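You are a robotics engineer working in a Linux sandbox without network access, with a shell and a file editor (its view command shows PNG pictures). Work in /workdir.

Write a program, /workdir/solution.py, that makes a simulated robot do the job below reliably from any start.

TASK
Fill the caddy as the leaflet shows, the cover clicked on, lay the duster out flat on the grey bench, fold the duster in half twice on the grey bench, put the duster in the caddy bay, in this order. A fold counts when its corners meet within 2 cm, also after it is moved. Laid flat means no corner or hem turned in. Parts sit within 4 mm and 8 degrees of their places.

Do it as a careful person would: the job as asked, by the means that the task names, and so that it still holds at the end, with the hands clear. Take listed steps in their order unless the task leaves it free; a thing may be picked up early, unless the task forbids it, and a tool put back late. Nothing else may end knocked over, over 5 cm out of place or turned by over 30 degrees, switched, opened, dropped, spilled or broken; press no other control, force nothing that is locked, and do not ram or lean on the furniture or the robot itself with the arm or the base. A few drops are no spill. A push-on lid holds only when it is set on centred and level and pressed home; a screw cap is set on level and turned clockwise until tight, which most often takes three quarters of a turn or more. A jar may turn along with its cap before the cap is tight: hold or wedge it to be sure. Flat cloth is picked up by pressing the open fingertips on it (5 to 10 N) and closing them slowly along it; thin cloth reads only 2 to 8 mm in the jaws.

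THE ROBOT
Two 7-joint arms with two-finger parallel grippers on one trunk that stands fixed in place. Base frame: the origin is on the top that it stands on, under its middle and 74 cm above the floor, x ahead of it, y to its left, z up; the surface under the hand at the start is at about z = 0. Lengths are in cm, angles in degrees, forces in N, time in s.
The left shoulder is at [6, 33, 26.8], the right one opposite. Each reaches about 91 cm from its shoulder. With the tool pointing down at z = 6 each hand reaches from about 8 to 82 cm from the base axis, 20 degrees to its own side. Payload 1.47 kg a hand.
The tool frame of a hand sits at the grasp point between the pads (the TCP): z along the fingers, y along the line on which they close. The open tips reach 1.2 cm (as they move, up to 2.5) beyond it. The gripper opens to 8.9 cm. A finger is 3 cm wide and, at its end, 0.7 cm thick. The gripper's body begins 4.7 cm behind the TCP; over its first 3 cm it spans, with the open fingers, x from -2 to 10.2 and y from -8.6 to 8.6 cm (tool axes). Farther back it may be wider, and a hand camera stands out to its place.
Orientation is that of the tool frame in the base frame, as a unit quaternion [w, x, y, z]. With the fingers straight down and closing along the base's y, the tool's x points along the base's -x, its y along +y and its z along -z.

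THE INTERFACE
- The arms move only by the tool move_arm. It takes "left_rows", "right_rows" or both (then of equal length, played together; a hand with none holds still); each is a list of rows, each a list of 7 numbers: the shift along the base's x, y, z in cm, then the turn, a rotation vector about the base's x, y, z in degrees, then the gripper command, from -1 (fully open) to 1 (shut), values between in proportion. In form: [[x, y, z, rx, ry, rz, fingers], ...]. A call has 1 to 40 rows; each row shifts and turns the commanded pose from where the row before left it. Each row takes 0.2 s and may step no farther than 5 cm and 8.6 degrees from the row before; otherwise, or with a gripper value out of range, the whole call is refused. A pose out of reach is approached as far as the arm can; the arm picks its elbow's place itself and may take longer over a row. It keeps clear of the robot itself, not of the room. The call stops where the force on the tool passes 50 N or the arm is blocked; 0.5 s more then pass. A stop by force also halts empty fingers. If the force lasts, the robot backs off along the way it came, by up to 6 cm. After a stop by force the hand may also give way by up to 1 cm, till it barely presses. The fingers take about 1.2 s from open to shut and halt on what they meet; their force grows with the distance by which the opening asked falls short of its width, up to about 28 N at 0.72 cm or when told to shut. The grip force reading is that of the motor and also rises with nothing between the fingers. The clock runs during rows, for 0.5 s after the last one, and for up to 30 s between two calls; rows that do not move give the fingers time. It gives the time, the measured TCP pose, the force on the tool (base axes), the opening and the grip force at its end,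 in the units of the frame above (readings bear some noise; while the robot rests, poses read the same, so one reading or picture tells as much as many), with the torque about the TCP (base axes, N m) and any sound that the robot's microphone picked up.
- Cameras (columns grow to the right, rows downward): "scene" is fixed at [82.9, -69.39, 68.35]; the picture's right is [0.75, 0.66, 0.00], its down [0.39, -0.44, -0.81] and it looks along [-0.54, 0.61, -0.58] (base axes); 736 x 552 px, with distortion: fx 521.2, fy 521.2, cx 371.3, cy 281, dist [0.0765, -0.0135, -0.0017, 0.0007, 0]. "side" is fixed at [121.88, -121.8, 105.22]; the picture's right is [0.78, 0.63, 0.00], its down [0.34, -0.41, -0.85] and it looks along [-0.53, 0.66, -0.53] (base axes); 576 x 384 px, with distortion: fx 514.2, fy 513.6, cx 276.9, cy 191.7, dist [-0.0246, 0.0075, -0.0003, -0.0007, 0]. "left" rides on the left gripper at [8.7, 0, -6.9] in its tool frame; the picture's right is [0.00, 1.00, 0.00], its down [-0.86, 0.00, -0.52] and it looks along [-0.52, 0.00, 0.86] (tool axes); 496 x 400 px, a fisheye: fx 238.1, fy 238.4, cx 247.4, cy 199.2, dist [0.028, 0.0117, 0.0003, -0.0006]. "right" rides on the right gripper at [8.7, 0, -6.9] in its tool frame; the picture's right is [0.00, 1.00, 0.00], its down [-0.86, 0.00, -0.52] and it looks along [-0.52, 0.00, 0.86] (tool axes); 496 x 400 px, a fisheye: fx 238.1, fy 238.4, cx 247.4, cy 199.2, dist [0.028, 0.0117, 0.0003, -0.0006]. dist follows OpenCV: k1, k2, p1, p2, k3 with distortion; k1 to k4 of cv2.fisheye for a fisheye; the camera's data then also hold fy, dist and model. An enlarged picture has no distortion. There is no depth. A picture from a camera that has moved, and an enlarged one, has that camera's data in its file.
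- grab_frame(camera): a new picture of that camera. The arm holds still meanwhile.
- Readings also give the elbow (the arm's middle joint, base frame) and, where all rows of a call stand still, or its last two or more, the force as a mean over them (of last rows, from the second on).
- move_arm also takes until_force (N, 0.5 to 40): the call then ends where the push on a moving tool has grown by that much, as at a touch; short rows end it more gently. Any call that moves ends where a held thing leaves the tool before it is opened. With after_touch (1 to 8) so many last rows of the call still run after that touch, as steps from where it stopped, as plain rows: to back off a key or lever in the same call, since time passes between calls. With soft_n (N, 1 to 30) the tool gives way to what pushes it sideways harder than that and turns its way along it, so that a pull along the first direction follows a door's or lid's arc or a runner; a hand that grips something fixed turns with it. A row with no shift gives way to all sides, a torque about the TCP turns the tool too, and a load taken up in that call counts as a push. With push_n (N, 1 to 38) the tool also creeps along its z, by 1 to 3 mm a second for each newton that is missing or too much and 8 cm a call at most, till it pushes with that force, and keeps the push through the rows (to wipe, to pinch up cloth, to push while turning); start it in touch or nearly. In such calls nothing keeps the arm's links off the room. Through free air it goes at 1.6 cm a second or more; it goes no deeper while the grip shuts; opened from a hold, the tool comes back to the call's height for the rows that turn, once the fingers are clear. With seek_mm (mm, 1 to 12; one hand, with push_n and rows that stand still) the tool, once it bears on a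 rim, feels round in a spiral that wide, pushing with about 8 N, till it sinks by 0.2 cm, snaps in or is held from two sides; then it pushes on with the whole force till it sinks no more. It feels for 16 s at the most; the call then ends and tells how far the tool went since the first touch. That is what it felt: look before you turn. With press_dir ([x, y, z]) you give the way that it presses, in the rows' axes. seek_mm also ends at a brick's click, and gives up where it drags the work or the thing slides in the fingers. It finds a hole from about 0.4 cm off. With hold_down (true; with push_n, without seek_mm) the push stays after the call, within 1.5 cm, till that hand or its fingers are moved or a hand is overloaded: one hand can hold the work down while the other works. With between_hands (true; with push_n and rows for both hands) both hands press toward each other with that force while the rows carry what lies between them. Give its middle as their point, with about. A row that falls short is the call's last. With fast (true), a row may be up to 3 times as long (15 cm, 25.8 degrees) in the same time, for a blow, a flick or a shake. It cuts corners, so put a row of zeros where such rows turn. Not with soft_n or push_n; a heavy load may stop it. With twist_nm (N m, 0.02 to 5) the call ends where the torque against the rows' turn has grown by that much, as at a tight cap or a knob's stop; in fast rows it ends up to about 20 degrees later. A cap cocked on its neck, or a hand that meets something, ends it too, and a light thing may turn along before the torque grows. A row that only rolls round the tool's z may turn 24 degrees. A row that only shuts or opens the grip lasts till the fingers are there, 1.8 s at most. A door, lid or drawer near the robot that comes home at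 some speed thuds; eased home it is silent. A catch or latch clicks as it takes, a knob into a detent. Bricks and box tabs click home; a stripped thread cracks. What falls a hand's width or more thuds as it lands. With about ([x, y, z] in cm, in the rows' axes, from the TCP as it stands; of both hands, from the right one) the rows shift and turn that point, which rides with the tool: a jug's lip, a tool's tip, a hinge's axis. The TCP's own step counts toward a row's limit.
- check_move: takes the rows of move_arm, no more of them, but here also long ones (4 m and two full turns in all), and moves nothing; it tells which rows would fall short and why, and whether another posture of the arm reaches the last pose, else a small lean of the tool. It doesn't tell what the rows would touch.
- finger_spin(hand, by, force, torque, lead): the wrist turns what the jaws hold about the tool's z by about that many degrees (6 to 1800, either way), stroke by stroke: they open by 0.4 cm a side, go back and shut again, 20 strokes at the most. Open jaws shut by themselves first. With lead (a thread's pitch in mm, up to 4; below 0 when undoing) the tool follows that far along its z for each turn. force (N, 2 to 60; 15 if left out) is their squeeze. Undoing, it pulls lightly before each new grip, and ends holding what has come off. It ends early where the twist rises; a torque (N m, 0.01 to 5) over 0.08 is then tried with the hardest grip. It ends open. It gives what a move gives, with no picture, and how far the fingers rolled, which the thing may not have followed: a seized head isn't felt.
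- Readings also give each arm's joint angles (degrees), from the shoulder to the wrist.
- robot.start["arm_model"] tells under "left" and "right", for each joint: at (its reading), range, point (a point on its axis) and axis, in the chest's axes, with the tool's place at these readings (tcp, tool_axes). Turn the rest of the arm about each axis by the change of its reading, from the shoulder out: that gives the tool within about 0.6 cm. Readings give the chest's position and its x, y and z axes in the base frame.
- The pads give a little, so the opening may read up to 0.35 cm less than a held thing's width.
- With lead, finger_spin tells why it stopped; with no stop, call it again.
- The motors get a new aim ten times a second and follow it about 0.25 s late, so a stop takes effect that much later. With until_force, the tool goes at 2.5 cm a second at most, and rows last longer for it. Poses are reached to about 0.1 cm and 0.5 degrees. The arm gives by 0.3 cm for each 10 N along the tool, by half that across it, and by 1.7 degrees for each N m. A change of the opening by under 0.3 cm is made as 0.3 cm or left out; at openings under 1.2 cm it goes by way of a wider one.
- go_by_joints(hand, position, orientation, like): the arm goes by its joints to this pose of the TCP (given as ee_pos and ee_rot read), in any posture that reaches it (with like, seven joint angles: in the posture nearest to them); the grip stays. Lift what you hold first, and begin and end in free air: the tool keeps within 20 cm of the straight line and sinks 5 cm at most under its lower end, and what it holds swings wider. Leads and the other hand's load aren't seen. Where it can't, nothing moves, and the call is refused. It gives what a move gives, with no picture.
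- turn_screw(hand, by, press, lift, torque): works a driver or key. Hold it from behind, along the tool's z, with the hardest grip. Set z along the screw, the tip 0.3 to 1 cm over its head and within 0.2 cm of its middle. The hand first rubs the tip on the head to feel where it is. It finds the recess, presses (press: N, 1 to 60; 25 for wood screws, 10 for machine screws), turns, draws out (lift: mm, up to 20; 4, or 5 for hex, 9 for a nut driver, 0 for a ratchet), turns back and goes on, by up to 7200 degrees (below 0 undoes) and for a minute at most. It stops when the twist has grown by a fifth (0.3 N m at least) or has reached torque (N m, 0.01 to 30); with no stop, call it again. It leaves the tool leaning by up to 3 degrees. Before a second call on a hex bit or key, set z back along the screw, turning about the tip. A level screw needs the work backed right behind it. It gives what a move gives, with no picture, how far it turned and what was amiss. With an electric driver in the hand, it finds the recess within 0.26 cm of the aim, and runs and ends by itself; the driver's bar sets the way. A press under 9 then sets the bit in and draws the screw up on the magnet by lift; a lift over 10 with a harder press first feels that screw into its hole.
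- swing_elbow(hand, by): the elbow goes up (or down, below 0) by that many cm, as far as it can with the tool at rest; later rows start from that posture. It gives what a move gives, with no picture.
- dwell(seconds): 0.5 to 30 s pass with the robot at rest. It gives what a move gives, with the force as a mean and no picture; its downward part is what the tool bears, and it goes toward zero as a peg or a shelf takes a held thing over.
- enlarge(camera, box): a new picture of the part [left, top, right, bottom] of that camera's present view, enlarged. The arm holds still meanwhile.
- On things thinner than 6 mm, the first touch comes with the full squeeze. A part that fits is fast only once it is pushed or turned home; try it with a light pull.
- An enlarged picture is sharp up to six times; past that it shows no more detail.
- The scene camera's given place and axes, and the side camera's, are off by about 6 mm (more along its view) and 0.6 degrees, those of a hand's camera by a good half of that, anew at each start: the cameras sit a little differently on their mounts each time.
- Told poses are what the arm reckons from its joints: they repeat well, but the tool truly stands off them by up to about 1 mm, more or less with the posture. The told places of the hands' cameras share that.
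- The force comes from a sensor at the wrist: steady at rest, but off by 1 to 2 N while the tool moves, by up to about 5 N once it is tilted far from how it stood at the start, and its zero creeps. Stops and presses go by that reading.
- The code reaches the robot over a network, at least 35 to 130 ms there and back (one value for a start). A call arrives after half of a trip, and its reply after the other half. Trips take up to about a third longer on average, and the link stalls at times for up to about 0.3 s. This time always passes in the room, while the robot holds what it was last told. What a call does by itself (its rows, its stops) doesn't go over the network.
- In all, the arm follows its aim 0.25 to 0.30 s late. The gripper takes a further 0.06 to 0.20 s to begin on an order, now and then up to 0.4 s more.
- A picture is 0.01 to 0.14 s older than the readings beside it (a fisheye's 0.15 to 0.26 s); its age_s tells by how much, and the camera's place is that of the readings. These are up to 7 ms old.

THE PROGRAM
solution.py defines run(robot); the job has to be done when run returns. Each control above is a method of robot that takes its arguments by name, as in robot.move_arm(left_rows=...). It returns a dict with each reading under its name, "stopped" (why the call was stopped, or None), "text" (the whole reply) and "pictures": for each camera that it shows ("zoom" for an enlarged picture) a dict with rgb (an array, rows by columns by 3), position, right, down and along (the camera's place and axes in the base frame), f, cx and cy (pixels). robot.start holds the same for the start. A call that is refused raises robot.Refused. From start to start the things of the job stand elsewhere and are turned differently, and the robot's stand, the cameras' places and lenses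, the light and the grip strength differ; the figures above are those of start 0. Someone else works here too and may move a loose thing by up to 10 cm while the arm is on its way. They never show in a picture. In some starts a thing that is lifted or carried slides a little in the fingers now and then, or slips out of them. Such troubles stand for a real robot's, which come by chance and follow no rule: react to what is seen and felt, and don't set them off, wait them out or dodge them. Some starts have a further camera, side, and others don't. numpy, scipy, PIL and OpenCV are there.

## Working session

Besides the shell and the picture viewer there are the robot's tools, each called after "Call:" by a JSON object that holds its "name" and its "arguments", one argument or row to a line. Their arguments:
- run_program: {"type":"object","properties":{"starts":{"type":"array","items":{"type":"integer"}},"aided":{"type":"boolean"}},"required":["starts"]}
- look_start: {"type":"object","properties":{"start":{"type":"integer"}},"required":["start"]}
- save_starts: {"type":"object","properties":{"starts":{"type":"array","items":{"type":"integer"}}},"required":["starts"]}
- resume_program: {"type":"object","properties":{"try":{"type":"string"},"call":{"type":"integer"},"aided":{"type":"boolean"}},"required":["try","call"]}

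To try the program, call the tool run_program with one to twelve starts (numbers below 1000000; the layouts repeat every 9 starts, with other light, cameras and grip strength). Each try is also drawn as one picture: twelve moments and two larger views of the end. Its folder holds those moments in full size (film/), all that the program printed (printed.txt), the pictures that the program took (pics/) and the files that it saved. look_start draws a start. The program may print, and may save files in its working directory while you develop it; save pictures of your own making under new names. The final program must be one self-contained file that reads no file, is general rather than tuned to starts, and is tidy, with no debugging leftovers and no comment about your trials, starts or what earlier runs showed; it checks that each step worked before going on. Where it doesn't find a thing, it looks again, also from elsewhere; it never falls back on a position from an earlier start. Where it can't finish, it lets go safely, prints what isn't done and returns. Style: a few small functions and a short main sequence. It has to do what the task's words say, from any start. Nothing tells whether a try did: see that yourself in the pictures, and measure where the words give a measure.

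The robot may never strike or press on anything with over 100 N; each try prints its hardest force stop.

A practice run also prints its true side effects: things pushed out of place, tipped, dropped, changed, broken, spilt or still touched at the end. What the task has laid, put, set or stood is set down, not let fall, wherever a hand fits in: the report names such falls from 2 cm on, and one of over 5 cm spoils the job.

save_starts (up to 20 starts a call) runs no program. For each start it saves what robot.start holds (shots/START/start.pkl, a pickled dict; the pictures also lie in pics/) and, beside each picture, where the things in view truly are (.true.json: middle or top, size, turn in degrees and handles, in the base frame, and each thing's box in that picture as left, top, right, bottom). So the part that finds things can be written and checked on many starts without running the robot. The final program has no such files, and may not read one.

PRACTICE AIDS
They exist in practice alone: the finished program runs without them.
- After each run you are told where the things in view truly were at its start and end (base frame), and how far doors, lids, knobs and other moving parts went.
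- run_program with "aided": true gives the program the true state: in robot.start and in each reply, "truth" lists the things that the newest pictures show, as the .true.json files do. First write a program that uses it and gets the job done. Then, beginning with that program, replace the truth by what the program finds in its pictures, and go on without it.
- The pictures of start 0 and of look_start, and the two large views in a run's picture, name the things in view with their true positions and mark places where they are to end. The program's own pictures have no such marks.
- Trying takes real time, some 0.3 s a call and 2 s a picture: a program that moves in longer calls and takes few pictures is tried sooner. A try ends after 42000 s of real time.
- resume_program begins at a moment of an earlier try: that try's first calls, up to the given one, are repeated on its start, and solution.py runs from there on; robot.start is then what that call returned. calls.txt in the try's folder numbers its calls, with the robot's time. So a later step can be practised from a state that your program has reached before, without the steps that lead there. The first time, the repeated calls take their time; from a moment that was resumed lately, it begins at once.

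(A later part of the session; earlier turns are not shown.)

View /tmp/m0.png

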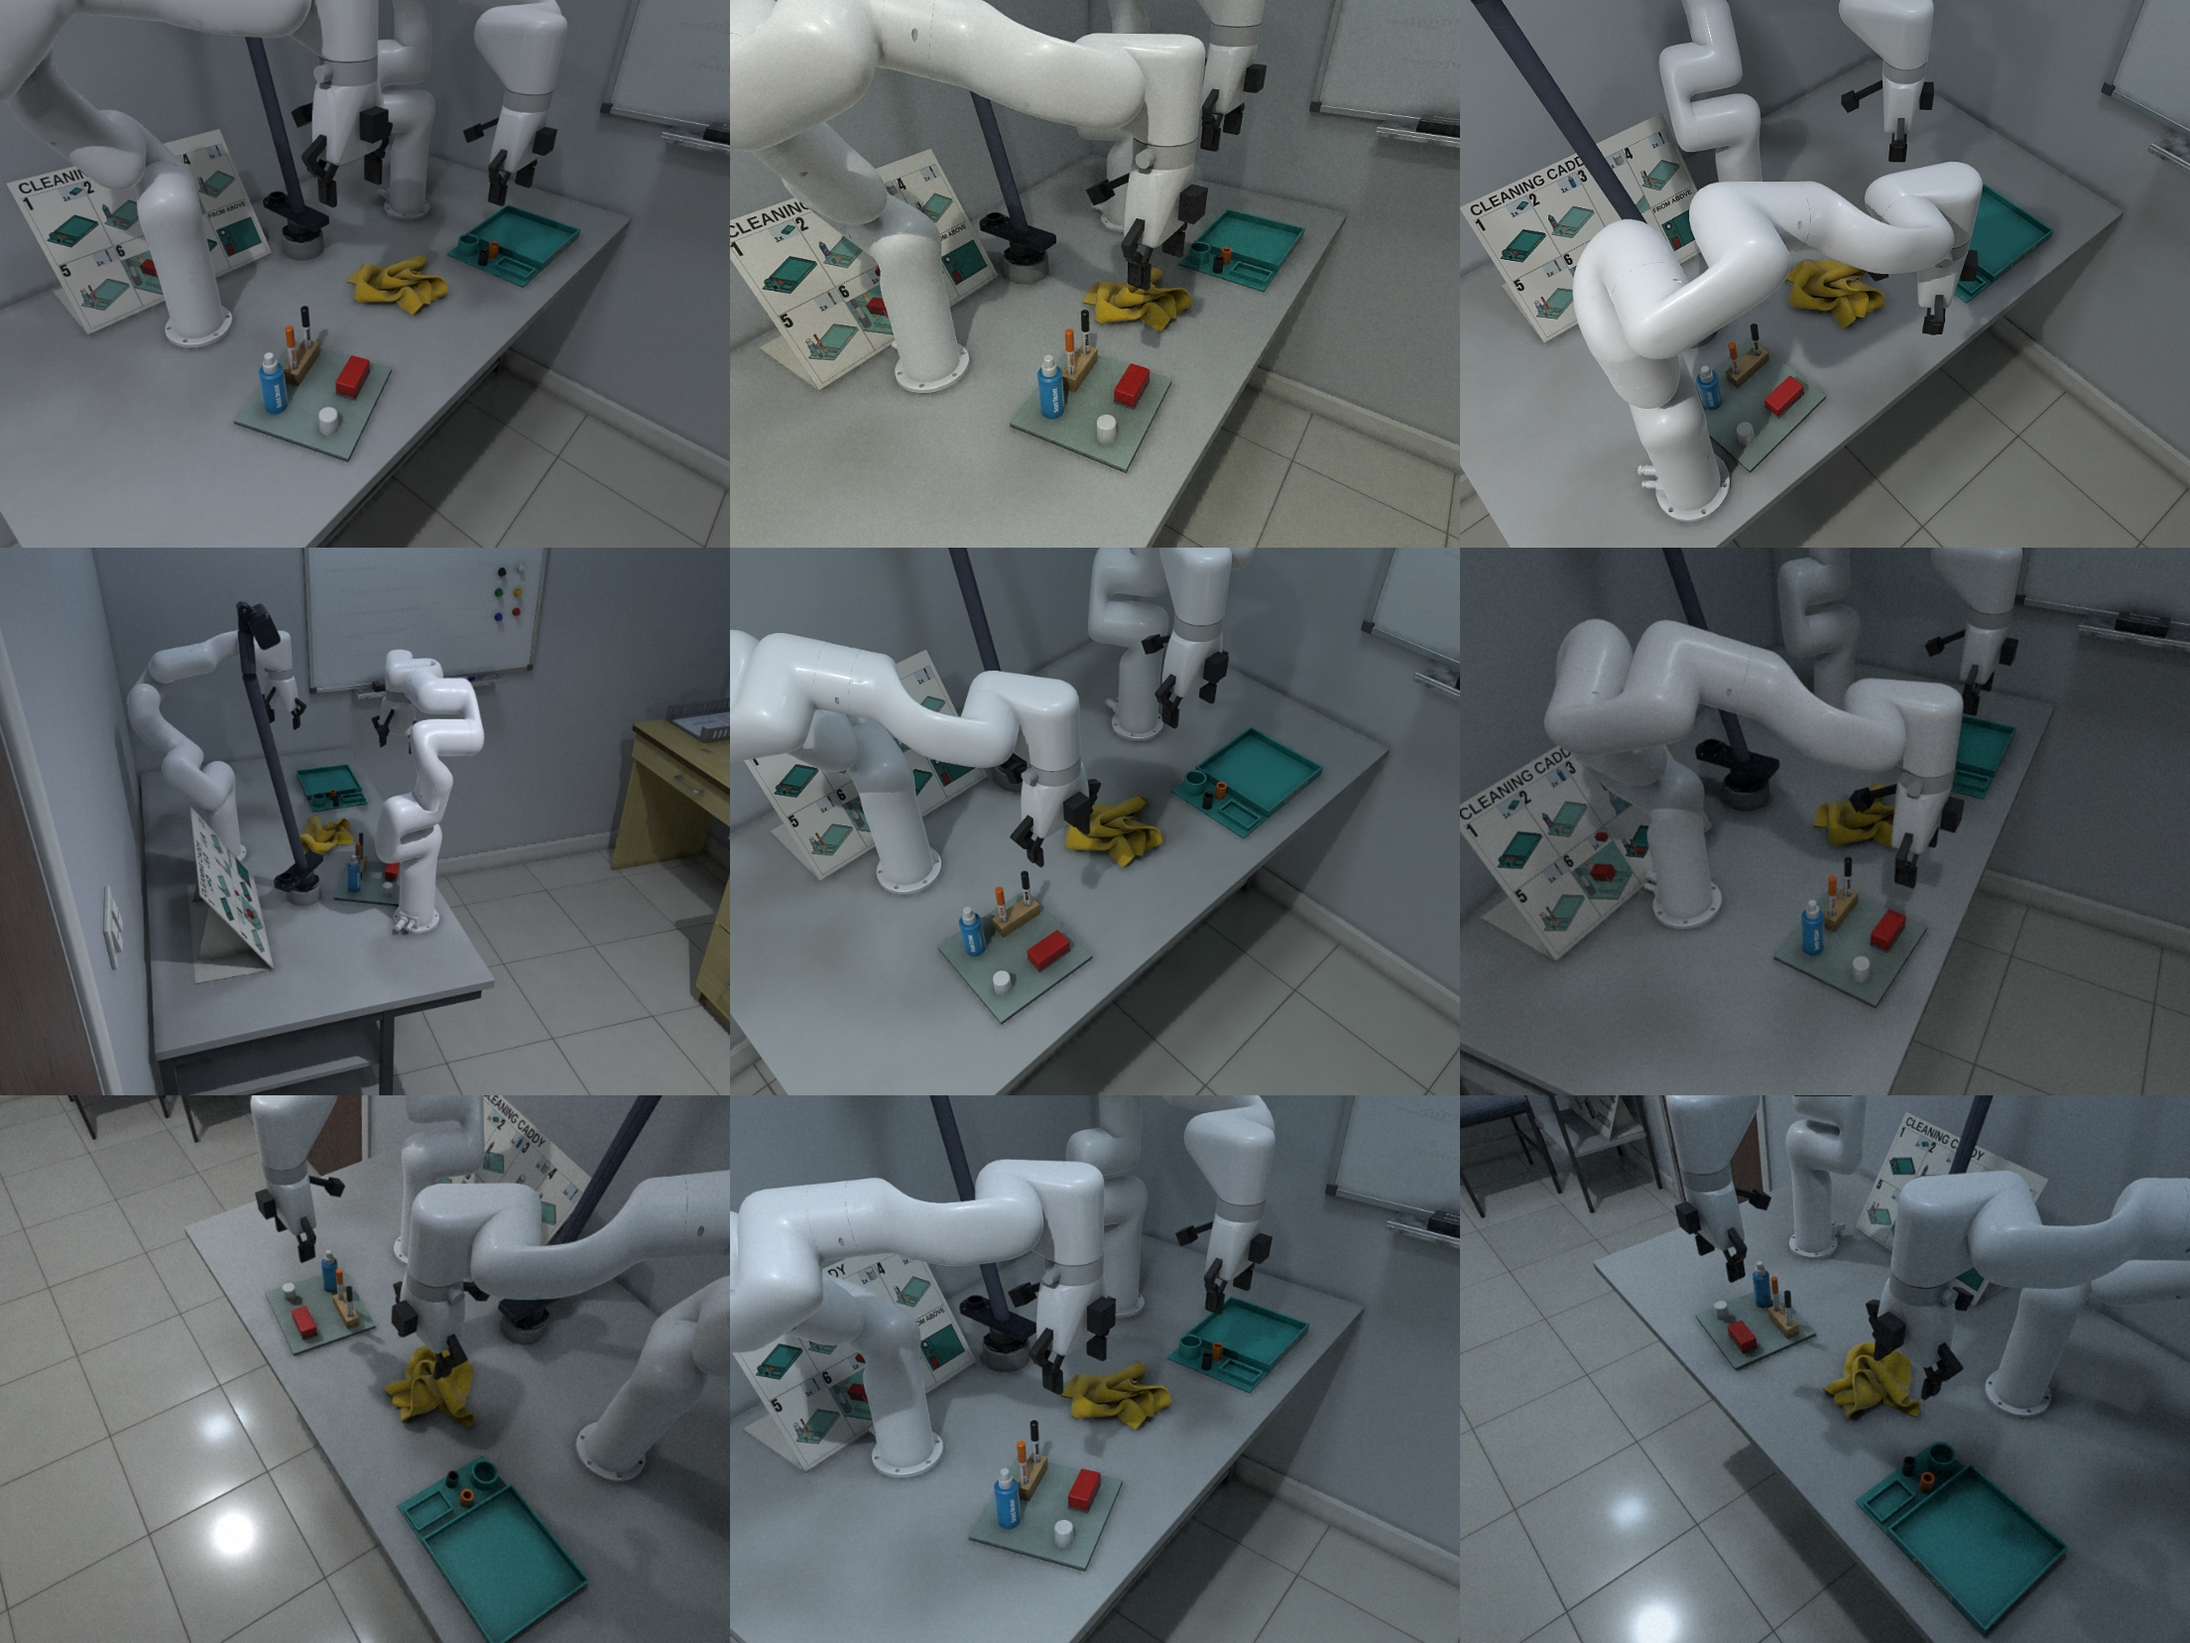

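```bash
cd /workdir; python3 -c "
import pickle,json,glob
for i in range(18):
    d=pickle.load(open(f'shots/{i}/start.pkl','rb'))
    T={}
    for f in glob.glob(f'shots/{i}/pics/*.true.json'):
        for t in json.load(open(f))['things']: T[t['name']]=t
    print('---',i,list(d['pictures']),d['chest position'],d['chest axes'][0],'L',d['left_ee_pos'],d['left_ee_rot'],'R',d['right_ee_pos'],d['right_ee_rot'])
    print('  sh',d['arm_model']['left']['point'][0],d['arm_model']['right']['point'][0], 'scene',d['pictures']['scene']['position'], d['pictures']['scene']['f'], d['pictures']['left']['f'],d['pictures']['left']['model'])
    print('  j',d['left_joint angles'],d['right_joint angles'])
    for n,t in T.items():
        if n=='duster': print('  ',n,t['centre'],t['own_corners'],t['top_z'],t['lies_open'])
        elif i<9 or n in ('cleaning caddy','small parts board'): print('  ',n,t.get('centre',t.get('top')),t['size'],t['yaw'])
"

```

```text
--- 0 ['scene', 'right', 'left', 'side'] [0.0, -0.01, 26.79] [1.0, -0.0002, 0.0] L [44.15, 13.74, 25.3] [0.0, 0.0, 1.0, 0.0] R [34.54, -18.58, 34.55] [0.001, 0.001, 1.0, 0.0]
  sh [6.0, 33.0, 0.0] [6.0, -33.0, 0.0] scene [ 82.9  -69.39  68.35] 521.2 238.1 fisheye
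  j [40.0, -9.1, -12.5, 122.4, -2.1, 66.5, -151.5] [61.2, -34.8, -24.3, 125.7, -13.7, 86.7, -138.3]
   pump bottle [33.5, -36.5, 6.6] [3.8, 3.8, 11.4] 111.0
   slim black marker [29.2, -25.3, 6.9] [1.4, 1.4, 11.2] 111.0
   slim orange marker [31.2, -30.4, 6.9] [1.4, 1.4, 11.2] 111.0
   red eraser [39.7, -24.6, 2.5] [7.0, 3.6, 3.2] 111.0
   pump cover [43.2, -33.9, 2.6] [2.9, 2.9, 3.4] 111.0
   duster [27.4, 2.8, 2.0] [[36.1, 7.5, 0.3], [35.7, -2.5, 0.4], [17.6, -3.1, 0.3], [26.1, 14.9, 0.6]] 6.4 0.29
   grey bench [12.6, -2.0, 0.0] [138.0, 80.0] -90.0
   caddy bay [37.6, 39.0, 0.6] [18.8, 18.8] 90.0
   cleaning caddy [37.6, 35.0, 2.0] [28.0, 20.0, 4.0] 90.0
   small parts board [36.4, -30.1, 1.9] [20.0, 20.0, 3.7] 111.0
--- 1 ['scene', 'right', 'left', 'side'] [-0.0, 0.01, 26.81] [1.0, -0.0002, 0.0] L [36.22, 14.81, 33.88] [0.0, 0.0, 1.0, 0.0] R [42.1, -19.25, 27.21] [0.0, 0.0, 1.0, 0.0]
  sh [6.0, 33.0, 0.0] [6.0, -33.0, 0.0] scene [ 69.83 -75.97  67.43] 537.5 238.1 fisheye
  j [61.5, -27.1, -23.5, 122.1, -10.5, 83.2, -138.4] [80.8, -29.5, -49.8, 126.4, -23.0, 74.8, -138.7]
   pump bottle [30.6, -30.1, 6.6] [3.8, 3.8, 11.4] 98.0
   slim black marker [28.9, -18.2, 6.9] [1.4, 1.4, 11.2] 98.0
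   slim orange marker [29.7, -23.7, 6.9] [1.4, 1.4, 11.2] 98.0
   red eraser [39.3, -19.8, 2.5] [7.0, 3.6, 3.2] 98.0
   pump cover [40.6, -29.8, 2.6] [2.9, 2.9, 3.4] 98.0
   duster [27.4, 2.8, 2.0] [[36.1, 7.5, 0.3], [35.7, -2.5, 0.4], [17.6, -3.1, 0.3], [26.1, 14.9, 0.6]] 6.4 0.29
   grey bench [12.6, -2.0, 0.0] [138.0, 80.0] -90.0
   caddy bay [37.6, 39.0, 0.6] [18.8, 18.8] 90.0
   small parts board [34.8, -24.5, 1.9] [20.0, 20.0, 3.7] 98.0
   cleaning caddy [37.6, 35.0, 2.0] [28.0, 20.0, 4.0] 90.0
--- 2 ['scene', 'right', 'left', 'side'] [-0.0, 0.0, 26.8] [1.0, 0.0002, 0.0] L [39.0, 24.95, 30.25] [0.0, 0.0, 1.0, 0.0] R [44.98, -10.99, 26.35] [0.0, 0.0, 1.0, 0.001]
  sh [6.0, 33.0, 0.0] [6.0, -33.0, 0.0] scene [ 32.42 -82.98 120.58] 729.0 238.1 fisheye
  j [68.2, -38.8, -40.4, 129.3, -24.2, 82.9, -142.2] [27.6, -5.5, 1.8, 117.1, 0.2, 68.3, -150.7]
   pump bottle [6.8, -17.0, 6.6] [3.8, 3.8, 11.4] 52.0
   slim black marker [14.2, -7.5, 6.9] [1.4, 1.4, 11.2] 52.0
   slim orange marker [10.8, -11.9, 6.9] [1.4, 1.4, 11.2] 52.0
   red eraser [20.2, -16.1, 2.5] [7.0, 3.6, 3.2] 52.0
   pump cover [14.0, -23.9, 2.6] [2.9, 2.9, 3.4] 52.0
   duster [28.4, 10.9, 2.0] [[37.9, 8.1, 0.3], [30.5, 1.3, 0.4], [17.4, 13.6, 0.3], [36.1, 20.4, 0.6]] 6.4 0.29
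   grey bench [14.6, 18.0, 0.0] [138.0, 80.0] -135.0
   caddy bay [61.2, 29.3, 0.6] [18.8, 18.8] 45.0
   cleaning caddy [58.4, 26.5, 2.0] [28.0, 20.0, 4.0] 45.0
   small parts board [13.8, -16.1, 1.9] [20.0, 20.0, 3.7] 52.0
--- 3 ['scene', 'right', 'left', 'side'] [0.01, 0.01, 26.8] [1.0, 0.0002, 0.0] L [35.89, 29.19, 34.66] [0.0, 0.0, 1.0, 0.001] R [37.85, -10.38, 34.61] [-0.001, 0.0, 1.0, 0.001]
  sh [6.0, 33.0, 0.0] [6.0, -33.0, 0.0] scene [-140.14  -98.18  128.41] 735.4 238.1 fisheye
  j [63.7, -46.7, -35.3, 126.6, -25.0, 93.9, -144.0] [53.7, -17.7, -15.3, 114.9, -4.6, 82.3, -140.3]
   pump bottle [8.9, -11.6, 6.6] [3.8, 3.8, 11.4] 19.0
   slim black marker [20.2, -7.6, 6.9] [1.4, 1.4, 11.2] 19.0
   slim orange marker [15.0, -9.4, 6.9] [1.4, 1.4, 11.2] 19.0
   red eraser [20.7, -18.1, 2.5] [7.0, 3.6, 3.2] 19.0
   pump cover [11.2, -21.4, 2.6] [2.9, 2.9, 3.4] 19.0
   duster [28.4, 10.9, 2.0] [[37.9, 8.1, 0.3], [30.5, 1.3, 0.4], [17.4, 13.6, 0.3], [36.1, 20.4, 0.6]] 6.4 0.29
   grey bench [14.6, 18.0, 0.0] [138.0, 80.0] -135.0
   caddy bay [61.2, 29.3, 0.6] [18.8, 18.8] 45.0
   small parts board [15.2, -14.7, 1.9] [20.0, 20.0, 3.7] 19.0
   cleaning caddy [58.4, 26.5, 2.0] [28.0, 20.0, 4.0] 45.0
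--- 4 ['scene', 'right', 'left', 'side'] [0.01, 0.01, 26.79] [1.0, -0.0002, 0.0] L [37.7, 10.68, 34.21] [0.0, 0.0, 1.0, -0.001] R [40.41, -22.57, 27.5] [0.0, 0.001, 1.0, 0.0]
  sh [6.0, 33.0, 0.0] [6.0, -33.0, 0.0] scene [ 98.92 -71.11 110.21] 725.9 238.1 fisheye
  j [60.4, -19.2, -21.0, 116.2, -6.8, 81.8, -138.5] [77.0, -37.3, -47.4, 130.1, -27.1, 78.5, -138.0]
   pump bottle [30.5, -35.4, 6.6] [3.8, 3.8, 11.4] 86.0
   slim black marker [31.3, -23.5, 6.9] [1.4, 1.4, 11.2] 86.0
   slim orange marker [30.9, -28.9, 6.9] [1.4, 1.4, 11.2] 86.0
   red eraser [41.1, -27.1, 2.5] [7.0, 3.6, 3.2] 86.0
   pump cover [40.4, -37.1, 2.6] [2.9, 2.9, 3.4] 86.0
   duster [27.4, 2.8, 2.0] [[36.1, 7.5, 0.3], [35.7, -2.5, 0.4], [17.6, -3.1, 0.3], [26.1, 14.9, 0.6]] 6.4 0.29
   grey bench [12.6, -2.0, 0.0] [138.0, 80.0] -90.0
   caddy bay [37.6, 39.0, 0.6] [18.8, 18.8] 90.0
   small parts board [35.8, -30.8, 1.9] [20.0, 20.0, 3.7] 86.0
   cleaning caddy [37.6, 35.0, 2.0] [28.0, 20.0, 4.0] 90.0
--- 5 ['scene', 'right', 'left', 'side'] [-0.01, 0.01, 26.8] [1.0, -0.0002, 0.0] L [43.95, 14.64, 28.48] [0.001, 0.001, 1.0, 0.0] R [47.65, -29.36, 24.75] [-0.001, -0.001, 1.0, 0.0]
  sh [6.0, 33.0, 0.0] [6.0, -33.0, 0.0] scene [  68.95 -108.47   98.85] 735.4 238.1 fisheye
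  j [40.0, -11.3, -13.0, 119.3, -2.7, 71.7, -151.9] [77.8, -26.9, -63.4, 123.7, -25.2, 71.0, -154.2]
   pump bottle [32.1, -33.4, 6.6] [3.8, 3.8, 11.4] 84.0
   slim black marker [33.4, -21.5, 6.9] [1.4, 1.4, 11.2] 84.0
   slim orange marker [32.8, -26.9, 6.9] [1.4, 1.4, 11.2] 84.0
   red eraser [43.0, -25.5, 2.5] [7.0, 3.6, 3.2] 84.0
   pump cover [41.9, -35.4, 2.6] [2.9, 2.9, 3.4] 84.0
   duster [27.4, 2.8, 2.0] [[36.1, 7.5, 0.3], [35.7, -2.5, 0.4], [17.6, -3.1, 0.3], [26.1, 14.9, 0.6]] 6.4 0.29
   grey bench [12.6, -2.0, 0.0] [138.0, 80.0] -90.0
   caddy bay [37.6, 39.0, 0.6] [18.8, 18.8] 90.0
   small parts board [37.6, -29.0, 1.9] [20.0, 20.0, 3.7] 84.0
   cleaning caddy [37.6, 35.0, 2.0] [28.0, 20.0, 4.0] 90.0
--- 6 ['scene', 'right', 'left', 'side'] [0.0, -0.0, 26.81] [1.0, -0.0002, 0.0] L [37.59, 11.17, 30.78] [0.001, 0.001, 1.0, 0.0] R [41.47, -26.18, 25.82] [0.0, 0.001, 1.0, 0.0]
  sh [6.0, 33.0, 0.0] [6.0, -33.0, 0.0] scene [ 71.85  51.48 100.23] 567.8 238.1 fisheye
  j [60.2, -20.2, -21.6, 122.5, -7.6, 76.4, -138.5] [69.5, -35.6, -47.9, 132.4, -26.6, 75.0, -145.0]
   pump bottle [31.4, -32.9, 6.6] [3.8, 3.8, 11.4] 83.0
   slim black marker [32.9, -21.0, 6.9] [1.4, 1.4, 11.2] 83.0
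   slim orange marker [32.2, -26.5, 6.9] [1.4, 1.4, 11.2] 83.0
   red eraser [42.5, -25.3, 2.5] [7.0, 3.6, 3.2] 83.0
   pump cover [41.2, -35.2, 2.6] [2.9, 2.9, 3.4] 83.0
   duster [27.4, 2.8, 2.0] [[36.1, 7.5, 0.3], [35.7, -2.5, 0.4], [17.6, -3.1, 0.3], [26.1, 14.9, 0.6]] 6.4 0.29
   grey bench [12.6, -2.0, 0.0] [138.0, 80.0] -90.0
   caddy bay [37.6, 39.0, 0.6] [18.8, 18.8] 90.0
   small parts board [37.0, -28.6, 1.9] [20.0, 20.0, 3.7] 83.0
   cleaning caddy [37.6, 35.0, 2.0] [28.0, 20.0, 4.0] 90.0
--- 7 ['scene', 'right', 'left', 'side'] [-0.01, -0.0, 26.79] [1.0, -0.0002, 0.0] L [45.18, 9.95, 27.9] [0.0, 0.001, 1.0, 0.0] R [41.25, -27.62, 32.57] [0.0, 0.0, 1.0, -0.001]
  sh [6.0, 33.0, 0.0] [6.0, -33.0, 0.0] scene [ 92.73 -91.45  92.97] 735.4 238.1 fisheye
  j [27.5, -4.5, 2.9, 113.5, 0.2, 71.0, -149.8] [86.3, -49.6, -50.6, 121.2, -36.2, 94.6, -135.3]
   pump bottle [32.2, -34.4, 6.6] [3.8, 3.8, 11.4] 109.0
   slim black marker [28.4, -23.0, 6.9] [1.4, 1.4, 11.2] 109.0
   slim orange marker [30.2, -28.2, 6.9] [1.4, 1.4, 11.2] 109.0
   red eraser [38.8, -22.7, 2.5] [7.0, 3.6, 3.2] 109.0
   pump cover [42.0, -32.2, 2.6] [2.9, 2.9, 3.4] 109.0
   duster [27.4, 2.8, 2.0] [[36.1, 7.5, 0.3], [35.7, -2.5, 0.4], [17.6, -3.1, 0.3], [26.1, 14.9, 0.6]] 6.4 0.29
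   grey bench [12.6, -2.0, 0.0] [138.0, 80.0] -90.0
   caddy bay [37.6, 39.0, 0.6] [18.8, 18.8] 90.0
   small parts board [35.4, -28.1, 1.9] [20.0, 20.0, 3.7] 109.0
   cleaning caddy [37.6, 35.0, 2.0] [28.0, 20.0, 4.0] 90.0
--- 8 ['scene', 'right', 'left', 'side'] [0.01, -0.01, 26.81] [1.0, -0.0002, 0.0] L [39.14, 31.02, 27.91] [0.0, 0.0, 1.0, 0.0] R [45.49, -8.62, 27.35] [0.0, 0.0, 1.0, 0.0]
  sh [6.0, 33.0, 0.0] [6.0, -33.0, 0.0] scene [82.96 66.63 87.33] 576.2 238.1 fisheye
  j [76.2, -54.6, -49.9, 132.2, -38.6, 90.0, -138.3] [26.2, -2.5, 5.4, 112.3, 0.2, 70.2, -148.5]
   pump bottle [30.0, -21.3, 6.6] [3.8, 3.8, 11.4] 84.0
   slim black marker [31.3, -9.4, 6.9] [1.4, 1.4, 11.2] 84.0
   slim orange marker [30.7, -14.8, 6.9] [1.4, 1.4, 11.2] 84.0
   red eraser [40.9, -13.5, 2.5] [7.0, 3.6, 3.2] 84.0
   pump cover [39.8, -23.4, 2.6] [2.9, 2.9, 3.4] 84.0
   duster [27.4, 12.8, 2.0] [[36.1, 17.5, 0.3], [35.7, 7.5, 0.4], [17.7, 6.9, 0.3], [26.1, 24.9, 0.6]] 6.4 0.29
   grey bench [12.6, 8.0, 0.0] [138.0, 80.0] -90.0
   caddy bay [37.6, 49.0, 0.6] [18.8, 18.8] 90.0
   small parts board [35.5, -16.9, 1.9] [20.0, 20.0, 3.7] 84.0
   cleaning caddy [37.6, 45.0, 2.0] [28.0, 20.0, 4.0] 90.0
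--- 9 ['scene', 'right', 'left', 'side'] [0.01, -0.01, 26.78] [1.0, -0.0002, 0.0] L [45.79, 6.59, 21.71] [0.0, 0.0, 1.0, 0.0] R [36.81, -28.02, 33.48] [0.0, 0.001, 1.0, 0.002]
  sh [6.0, 33.0, 0.0] [6.0, -33.0, 0.0] scene [ 70.92 -66.65  81.14] 515.1 238.1 fisheye
  j [25.4, 2.2, 8.3, 116.2, -0.4, 61.6, -146.2] [71.2, -48.2, -39.6, 127.0, -28.3, 93.3, -139.4]
   duster [27.4, 2.8, 2.0] [[36.1, 7.5, 0.3], [35.7, -2.5, 0.4], [17.6, -3.1, 0.3], [26.1, 14.9, 0.6]] 6.4 0.29
   small parts board [36.4, -30.1, 1.9] [20.0, 20.0, 3.7] 111.0
   cleaning caddy [37.6, 35.0, 2.0] [28.0, 20.0, 4.0] 90.0
--- 10 ['scene', 'right', 'left', 'side'] [-0.01, -0.01, 26.81] [1.0, -0.0002, 0.0] L [38.34, 7.79, 32.3] [0.0, 0.001, 1.0, 0.0] R [38.68, -25.33, 32.95] [-0.001, -0.001, 1.0, -0.002]
  sh [6.0, 33.0, 0.0] [6.0, -33.0, 0.0] scene [ 87.59 -54.64  78.1 ] 520.9 238.1 fisheye
  j [39.9, -13.5, -1.7, 115.5, -0.4, 78.0, -141.8] [73.6, -41.9, -41.5, 124.9, -26.4, 89.4, -139.4]
   duster [27.4, 2.8, 2.0] [[36.1, 7.5, 0.3], [35.7, -2.5, 0.4], [17.6, -3.1, 0.3], [26.1, 14.9, 0.6]] 6.4 0.29
   small parts board [34.8, -24.5, 1.9] [20.0, 20.0, 3.7] 98.0
   cleaning caddy [37.6, 35.0, 2.0] [28.0, 20.0, 4.0] 90.0
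--- 11 ['scene', 'right', 'left', 'side'] [-0.01, -0.0, 26.81] [1.0, 0.0002, 0.0] L [36.21, 28.82, 34.0] [0.0, 0.0, 1.0, 0.0] R [38.47, -7.22, 31.36] [0.0, 0.0, 1.0, 0.001]
  sh [6.0, 33.0, 0.0] [6.0, -33.0, 0.0] scene [ 89.24  23.44 100.6 ] 511.3 238.1 fisheye
  j [33.8, -36.1, -18.2, 128.7, -10.6, 86.1, -160.3] [42.0, -12.6, -3.2, 116.2, -0.6, 76.4, -140.9]
   duster [28.4, 10.9, 2.0] [[37.9, 8.1, 0.3], [30.5, 1.3, 0.4], [17.4, 13.6, 0.3], [36.1, 20.4, 0.6]] 6.4 0.29
   cleaning caddy [58.4, 26.5, 2.0] [28.0, 20.0, 4.0] 45.0
   small parts board [13.8, -16.1, 1.9] [20.0, 20.0, 3.7] 52.0
--- 12 ['scene', 'right', 'left', 'side'] [0.01, 0.01, 26.79] [1.0, 0.0, 0.0] L [43.39, 28.55, 24.11] [-0.001, 0.002, 1.0, 0.001] R [44.48, -12.81, 28.18] [0.0, 0.0, 1.0, 0.0]
  sh [6.0, 33.0, 0.0] [6.0, -33.0, 0.0] scene [-104.26  -71.03  105.04] 735.4 238.1 fisheye
  j [76.0, -38.4, -57.0, 131.4, -32.7, 74.8, -144.9] [49.1, -9.0, -20.0, 117.2, -3.2, 71.3, -149.6]
   duster [28.5, 10.9, 2.0] [[37.9, 8.1, 0.3], [30.5, 1.3, 0.4], [17.4, 13.6, 0.3], [36.1, 20.4, 0.6]] 6.4 0.29
   cleaning caddy [58.4, 26.4, 2.0] [28.0, 20.0, 4.0] 45.0
   small parts board [15.2, -14.7, 1.9] [20.0, 20.0, 3.7] 19.0
--- 13 ['scene', 'right', 'left', 'side'] [-0.0, -0.01, 26.79] [1.0, -0.0002, 0.0] L [44.38, 13.08, 25.3] [0.0, 0.001, 1.0, 0.0] R [44.75, -31.74, 24.88] [0.001, 0.001, 1.0, 0.0]
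  sh [6.0, 33.0, 0.0] [6.0, -33.0, 0.0] scene [ 140.75 -157.48  133.59] 735.4 238.1 fisheye
  j [40.8, -8.2, -12.6, 121.5, -1.9, 66.5, -151.0] [72.8, -36.6, -58.4, 128.6, -31.7, 75.1, -150.7]
   duster [27.4, 2.8, 2.0] [[36.1, 7.5, 0.3], [35.7, -2.5, 0.4], [17.6, -3.1, 0.3], [26.1, 14.9, 0.6]] 6.4 0.29
   small parts board [35.8, -30.8, 1.9] [20.0, 20.0, 3.7] 86.0
   cleaning caddy [37.6, 35.0, 2.0] [28.0, 20.0, 4.0] 90.0
--- 14 ['scene', 'right', 'left', 'side'] [-0.02, -0.0, 26.8] [1.0, 0.0, 0.0] L [47.78, 10.93, 26.56] [0.0, 0.0, 1.0, 0.0] R [54.23, -35.15, 24.96] [0.001, 0.001, 1.0, 0.0]
  sh [6.0, 33.0, 0.0] [6.0, -33.0, 0.0] scene [-9.780e+00 -6.000e-02  7.799e+01] 275.4 238.1 fisheye
  j [23.8, -0.7, 4.0, 111.5, 0.1, 69.2, -152.2] [98.5, -33.1, -85.5, 109.4, -34.1, 76.2, -156.9]
   duster [27.4, 2.8, 2.0] [[36.1, 7.5, 0.3], [35.7, -2.5, 0.4], [17.6, -3.1, 0.3], [26.1, 14.9, 0.6]] 6.4 0.29
   small parts board [37.6, -28.9, 1.9] [20.0, 20.0, 3.7] 84.0
   cleaning caddy [37.6, 35.0, 2.0] [28.0, 20.0, 4.0] 90.0
--- 15 ['scene', 'right', 'left', 'side'] [-0.02, -0.01, 26.8] [1.0, 0.0, 0.0] L [37.47, 11.58, 33.99] [0.0, 0.0, 1.0, 0.0] R [34.91, -17.6, 34.26] [-0.001, -0.001, 1.0, 0.001]
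  sh [6.0, 33.0, 0.0] [6.0, -33.0, 0.0] scene [ 82.78 -85.43 114.4 ] 735.4 238.1 fisheye
  j [60.7, -20.8, -21.6, 117.6, -7.6, 81.8, -138.5] [61.9, -33.1, -24.6, 125.0, -13.0, 85.7, -138.2]
   duster [27.4, 2.8, 2.0] [[36.1, 7.5, 0.3], [35.7, -2.5, 0.4], [17.6, -3.1, 0.3], [26.1, 14.9, 0.6]] 6.4 0.29
   small parts board [37.0, -28.6, 1.9] [20.0, 20.0, 3.7] 83.0
   cleaning caddy [37.6, 35.0, 2.0] [28.0, 20.0, 4.0] 90.0
--- 16 ['scene', 'right', 'left', 'side'] [0.01, -0.0, 26.78] [1.0, -0.0002, 0.0] L [44.2, 13.74, 26.46] [0.0, 0.0, 1.0, -0.001] R [39.36, -24.3, 29.18] [0.0, 0.001, 1.0, 0.0]
  sh [6.0, 33.0, 0.0] [6.0, -33.0, 0.0] scene [  96.76 -128.32  114.11] 735.4 238.1 fisheye
  j [40.1, -9.5, -12.5, 120.9, -2.2, 68.4, -151.5] [75.2, -41.2, -45.0, 129.8, -28.1, 82.9, -138.0]
   duster [27.4, 2.8, 2.0] [[36.1, 7.5, 0.3], [35.7, -2.5, 0.4], [17.6, -3.1, 0.3], [26.1, 14.9, 0.6]] 6.4 0.29
   small parts board [35.4, -28.1, 1.9] [20.0, 20.0, 3.7] 109.0
   cleaning caddy [37.6, 35.0, 2.0] [28.0, 20.0, 4.0] 90.0
--- 17 ['scene', 'right', 'left', 'side'] [0.01, -0.01, 26.8] [1.0, -0.0002, 0.0] L [43.49, 37.21, 29.71] [0.0, 0.0, 1.0, 0.0] R [45.37, -9.04, 26.69] [0.0, 0.0, 1.0, 0.0]
  sh [6.0, 33.0, 0.0] [6.0, -33.0, 0.0] scene [  55.98 -102.01  145.37] 735.4 238.1 fisheye
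  j [69.2, -43.9, -55.0, 122.9, -34.7, 86.7, -154.4] [25.7, -3.0, 5.5, 113.8, 0.3, 69.2, -148.9]
   duster [27.4, 12.8, 2.0] [[36.1, 17.5, 0.3], [35.7, 7.5, 0.4], [17.7, 6.9, 0.3], [26.1, 24.9, 0.6]] 6.4 0.29
   small parts board [35.5, -16.9, 1.9] [20.0, 20.0, 3.7] 84.0
   cleaning caddy [37.6, 45.0, 2.0] [28.0, 20.0, 4.0] 90.0
```

View /tmp/m1.png

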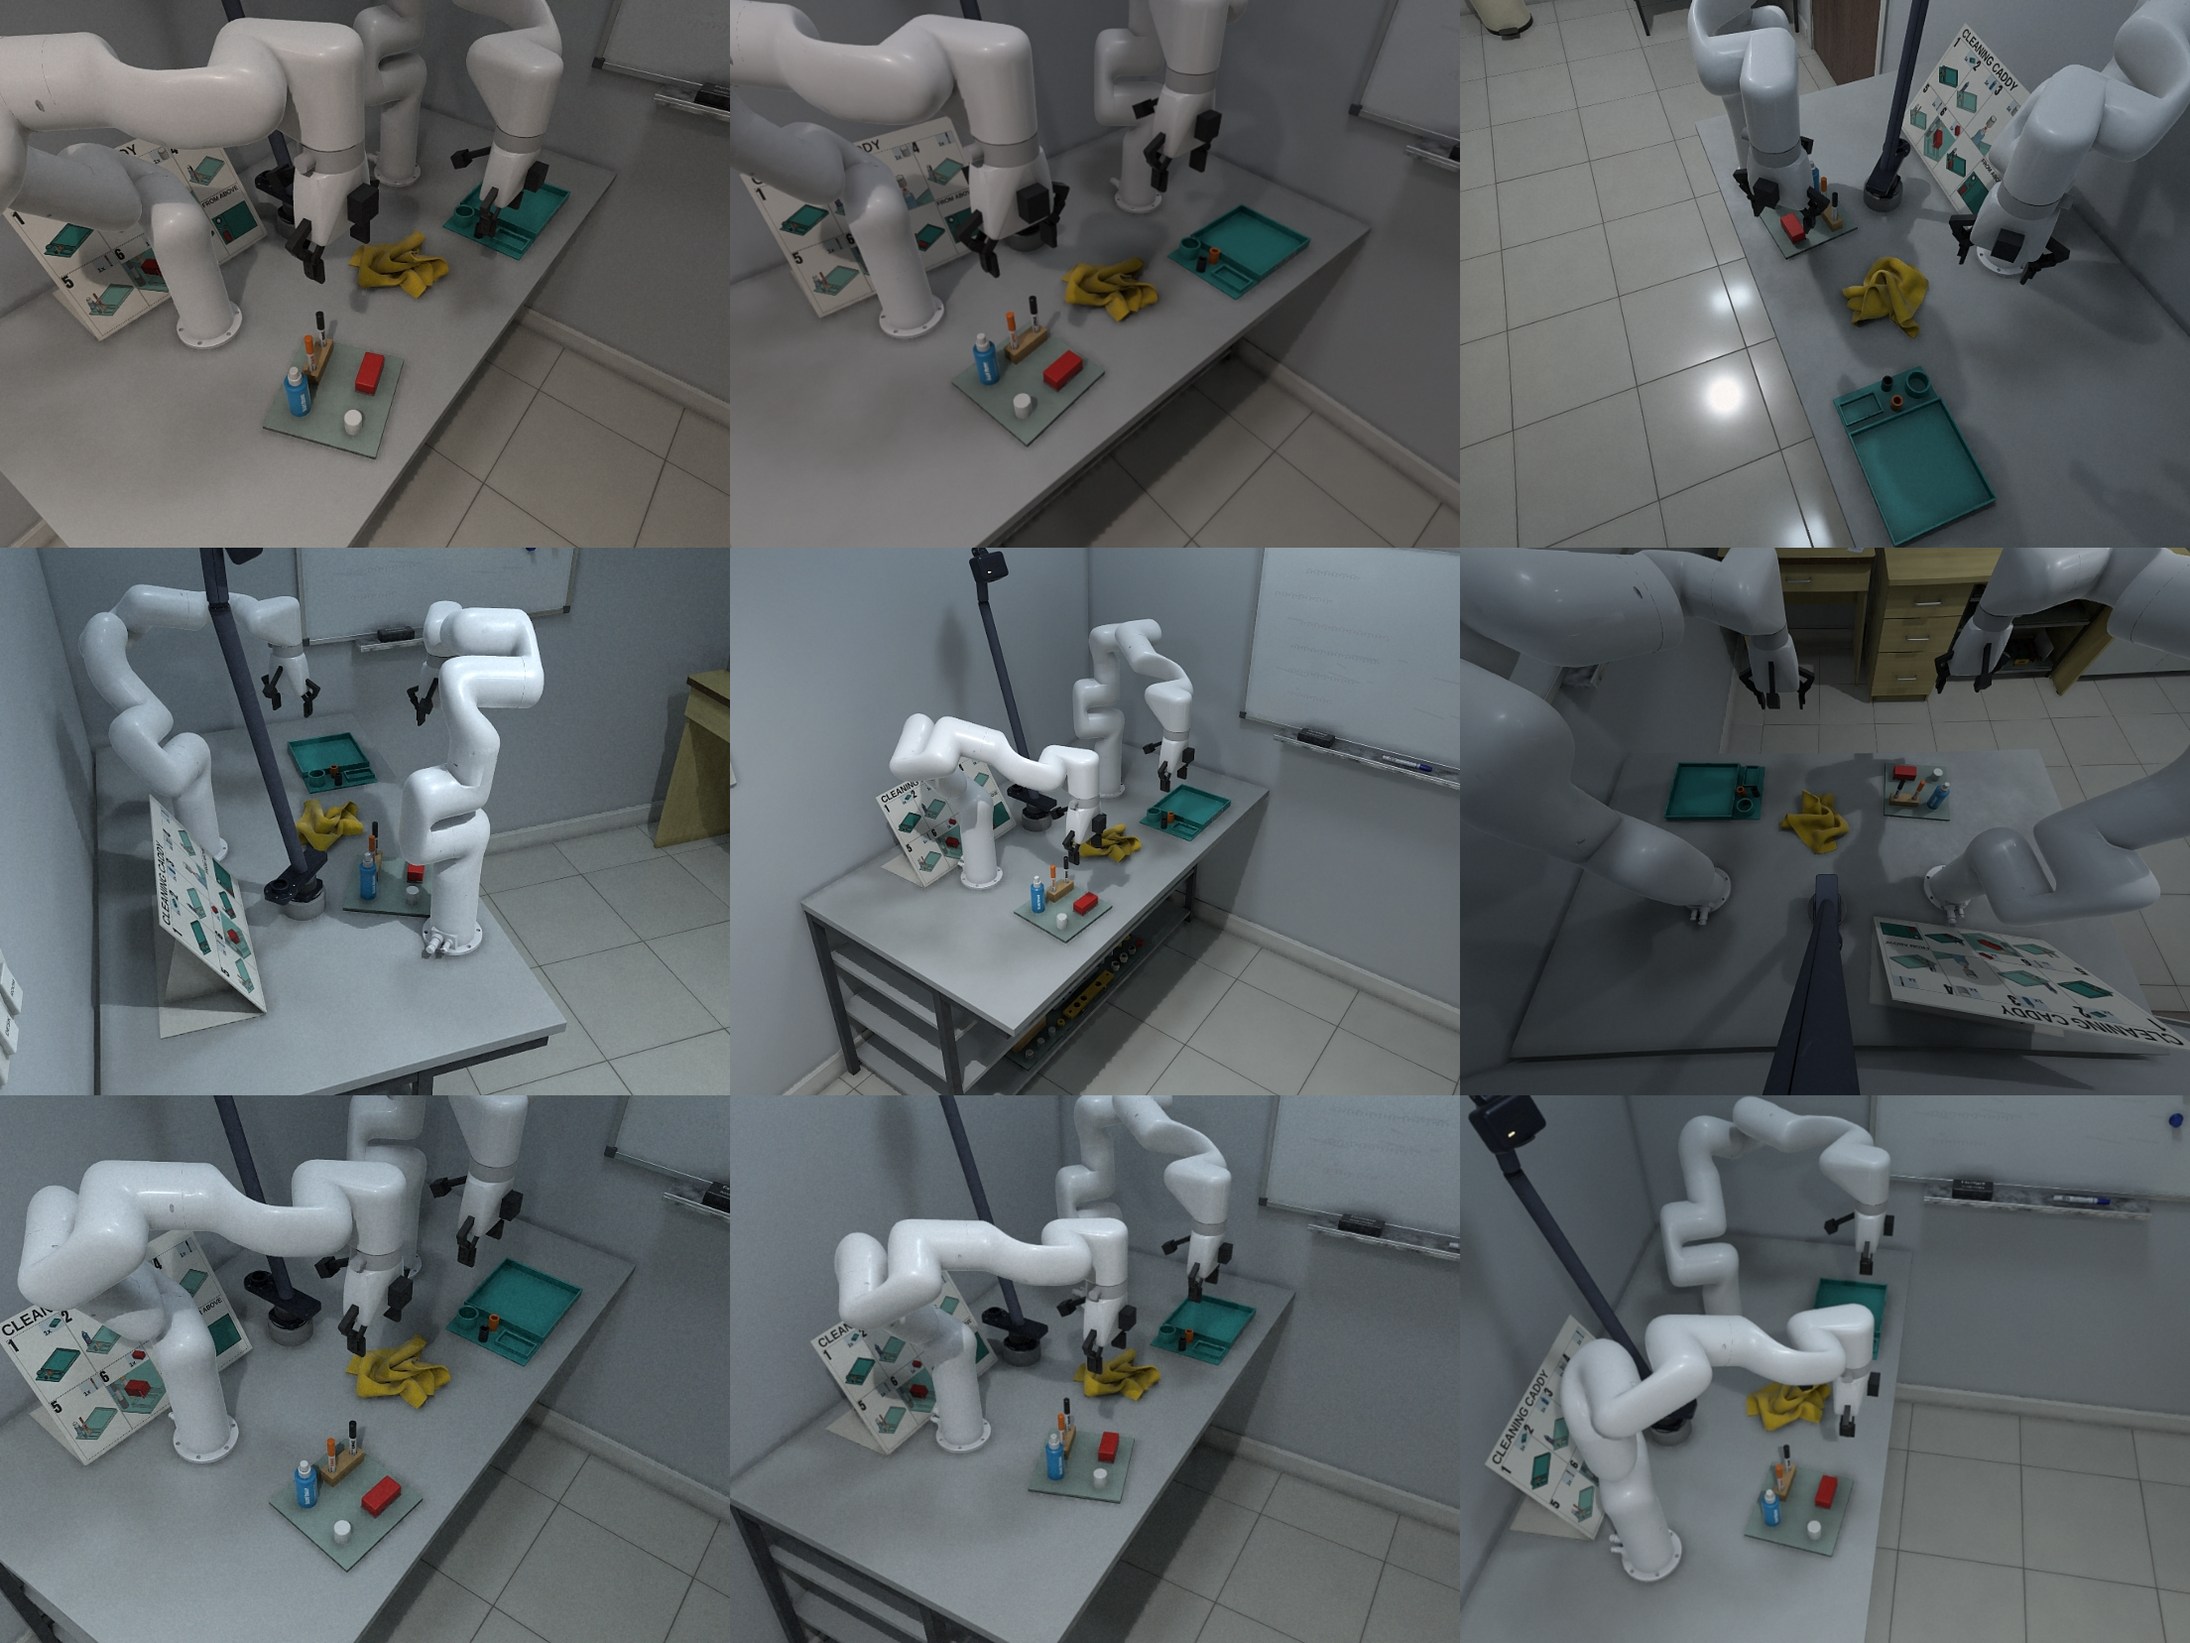

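```bash
cd /workdir; cat > solution.py <<'EOF'
import numpy as np, time
from scipy.spatial.transform import Rotation as Rot

def quat(r):
    x,y,z,w=r.as_quat(); return [w,x,y,z]
def rot(q): return Rot.from_quat([q[1],q[2],q[3],q[0]])
DOWN=rot([0,0,1,0])
def go(robot,s,hand,p,R,g=-1):
    p0=np.array(s[hand+'_ee_pos']); R0=rot(s[hand+'_ee_rot'])
    d=np.array(p)-p0; rv=(R*R0.inv()).as_rotvec(degrees=True)
    n=int(max(1,np.ceil(np.linalg.norm(d)/4),np.ceil(np.linalg.norm(rv)/8)))
    t=time.time()
    s=robot.move_arm(**{hand+'_rows':[list(d/n)+list(rv/n)+[g]]*n})
    print('real',time.time()-t, n, list(s['pictures']))
    print(s['text'])
    return s
def run(robot):
    s=robot.start
    print([k for k in dir(robot)])
    t=time.time()
    z=robot.enlarge(camera='scene',box=[430,0,680,250])
    print('real',time.time()-t)
    print(z['text'], {k:(v.shape if k=='rgb' else v) for k,v in z['pictures']['zoom'].items()})
    s=go(robot,s,'left',[35,50,35],DOWN)
    z=robot.enlarge(camera='scene',box=[430,0,680,250])
    z=robot.enlarge(camera='scene',box=[470,20,600,150])
    z=robot.enlarge(camera='scene',box=[450,100,580,230])
    z=robot.enlarge(camera='scene',box=[530,60,660,190])
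    s=go(robot,s,'left',[55,24,18],Rot.from_euler('z',-45,degrees=True)*DOWN)
    t=time.time()
    z=robot.grab_frame(camera='left')
    print('real',time.time()-t)
    z=robot.enlarge(camera='left',box=[100,0,400,240])
    print(z['text'], {k:(v.shape if k=='rgb' else v) for k,v in z['pictures']['zoom'].items()})
    s=go(robot,s,'right',[25,-16,22],DOWN)
    z=robot.grab_frame(camera='right')
    z=robot.enlarge(camera='right',box=[100,0,400,240])
    z=robot.enlarge(camera='scene',box=[300,60,480,240])
EOF
```

```text
(no output)
```

Call:
{"name": "run_program", "arguments": {
  "starts": [11],
  "aided": true
}}

```text
start 11: the program ran to its end; ended at 7 s after 13 calls; force stops 0; side effects: none; picture: runs/002_start11/film.png
truly, at the start (base frame, cm): pump bottle middle [6.8, -17.0, 6.6], turned 52.0 degrees; slim black marker middle [14.2, -7.5, 6.9], turned 52.0 degrees; slim orange marker middle [10.8, -11.9, 6.9], turned 52.0 degrees; red eraser middle [20.2, -16.1, 2.5], turned 52.0 degrees; pump cover middle [14.0, -23.9, 2.6], turned 52.0 degrees; duster middle [28.4, 10.9, 2.0], its own corners [[37.9, 8.1, 0.3], [30.5, 1.3, 0.4], [17.4, 13.6, 0.3], [36.1, 20.4, 0.6]], 29% lying open; grey bench top [14.6, 18.0, 0.0], turned -135.0 degrees; caddy bay top [61.2, 29.3, 0.6], turned 45.0 degrees; cleaning caddy middle [58.4, 26.5, 2.0], turned 45.0 degrees; small parts board middle [13.8, -16.1, 1.9], turned 52.0 degrees
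truly, at the end (base frame, cm): pump bottle middle [6.8, -17.0, 6.6], turned 52.0 degrees; slim black marker middle [14.2, -7.5, 6.9], turned 52.0 degrees; slim orange marker middle [10.8, -11.9, 6.9], turned 52.0 degrees; red eraser middle [20.2, -16.1, 2.5], turned 52.0 degrees; pump cover middle [14.0, -23.9, 2.6], turned 52.0 degrees; duster middle [28.4, 10.9, 2.0], its own corners [[37.9, 8.1, 0.3], [30.5, 1.3, 0.4], [17.4, 13.6, 0.3], [36.1, 20.4, 0.6]], 29% lying open; grey bench top [14.6, 18.0, 0.0], turned -135.0 degrees; caddy bay top [61.2, 29.3, 0.6], turned 45.0 degrees; cleaning caddy middle [58.4, 26.5, 2.0], turned 45.0 degrees; small parts board middle [13.8, -16.1, 1.9], turned 52.0 degrees
 0.1
right_joint angles: [42.0, -12.6, -3.2, 116.2, -0.6, 76.4, -141.0]
right_elbow: [5.22, -34.1, 56.5]
left joints allow a turn about the tool's z of: [70.0, -360.0]
the left forearm leant on something, up to 52 N
chest position: [-0.01, -0.0, 26.81]
chest axes: [[1.0, 0.0, 0.0], [0.0, 1.0, 0.0], [0.0, 0.0, 1.0]]
hardest press of base, trunk or arm so far: 50 N
stops so far: 1
stopped in row 5 (left hand): the arm was blocked (forearm on something outside); the commanded pose is now the measured one
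real 1.4372937679290771 8 []
t: 5.2
left_ee_pos: [55.02, 23.95, 17.98]
left_ee_rot: [0.0, 0.383, 0.924, 0.0]
left_force: [0.2, -0.3, 0.2]
left_torque: [0.05, 0.02, 0.0]
left_grip_width: 8.89
left_gripper_force: 0.1
left_joint angles: [119.7, -58.1, -85.1, 110.5, -58.4, 83.3, -175.3]
left_elbow: [22.8, 51.8, 42.6]
right_ee_pos: [38.47, -7.23, 31.36]
right_ee_rot: [0.0, 0.0, 1.0, 0.001]
right_force: [0.0, 0.0, -0.1]
right_torque: [0.01, 0.0, 0.0]
right_grip_width: 8.89
right_gripper_force: 0.2
right_joint angles: [42.0, -12.6, -3.2, 116.2, -0.6, 76.4, -140.9]
right_elbow: [5.22, -34.1, 56.5]
left joints allow a turn about the tool's z of: [0.0, -360.0]
chest position: [0.0, -0.0, 26.81]
chest axes: [[1.0, -0.0002, 0.0], [0.0002, 1.0, 0.0], [0.0, 0.0, 1.0]]
hardest press of base, trunk or arm so far: 50 N
stops so far: 1
real 0.7571628093719482
1.10 times; it has an f, cx and cy of its own {'position': array([49.07, 30.08, 24.91]), 'right': array([ 0.7083,  0.706 , -0.0014]), 'down': array([ 0.6043, -0.6054,  0.518 ]), 'along': array([ 0.3648, -0.3678, -0.8553]), 'f': 260.8, 'cx': 241.9, 'cy': 387.5, 'age_s': 0.191, 'rgb': (496, 496, 3)}
real 1.023923635482788 5 []
t: 7.1
left_ee_pos: [55.01, 24.0, 17.97]
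left_ee_rot: [0.0, 0.383, 0.924, 0.0]
left_force: [0.1, -0.2, 0.0]
left_torque: [0.03, 0.01, 0.0]
left_grip_width: 8.89
left_gripper_force: 0.0
left_joint angles: [119.7, -58.1, -85.1, 110.5, -58.4, 83.3, -175.3]
left_elbow: [22.72, 51.78, 42.61]
right_ee_pos: [25.05, -15.96, 22.01]
right_ee_rot: [0.0, 0.0, 1.0, 0.001]
right_force: [0.0, 0.3, 0.0]
right_torque: [-0.04, 0.01, 0.0]
right_grip_width: 8.89
right_gripper_force: 0.0
right_joint angles: [42.8, -44.7, -0.8, 155.1, -0.6, 69.5, -137.6]
right_elbow: [-6.31, -44.5, 51.29]
right joints allow a turn about the tool's z of: [340.0, -110.0]
chest position: [-0.01, -0.0, 26.81]
chest axes: [[1.0, -0.0001, 0.0], [0.0001, 1.0, 0.0], [0.0, 0.0, 1.0]]
hardest press of base, trunk or arm so far: 50 N
stops so far: 1
```

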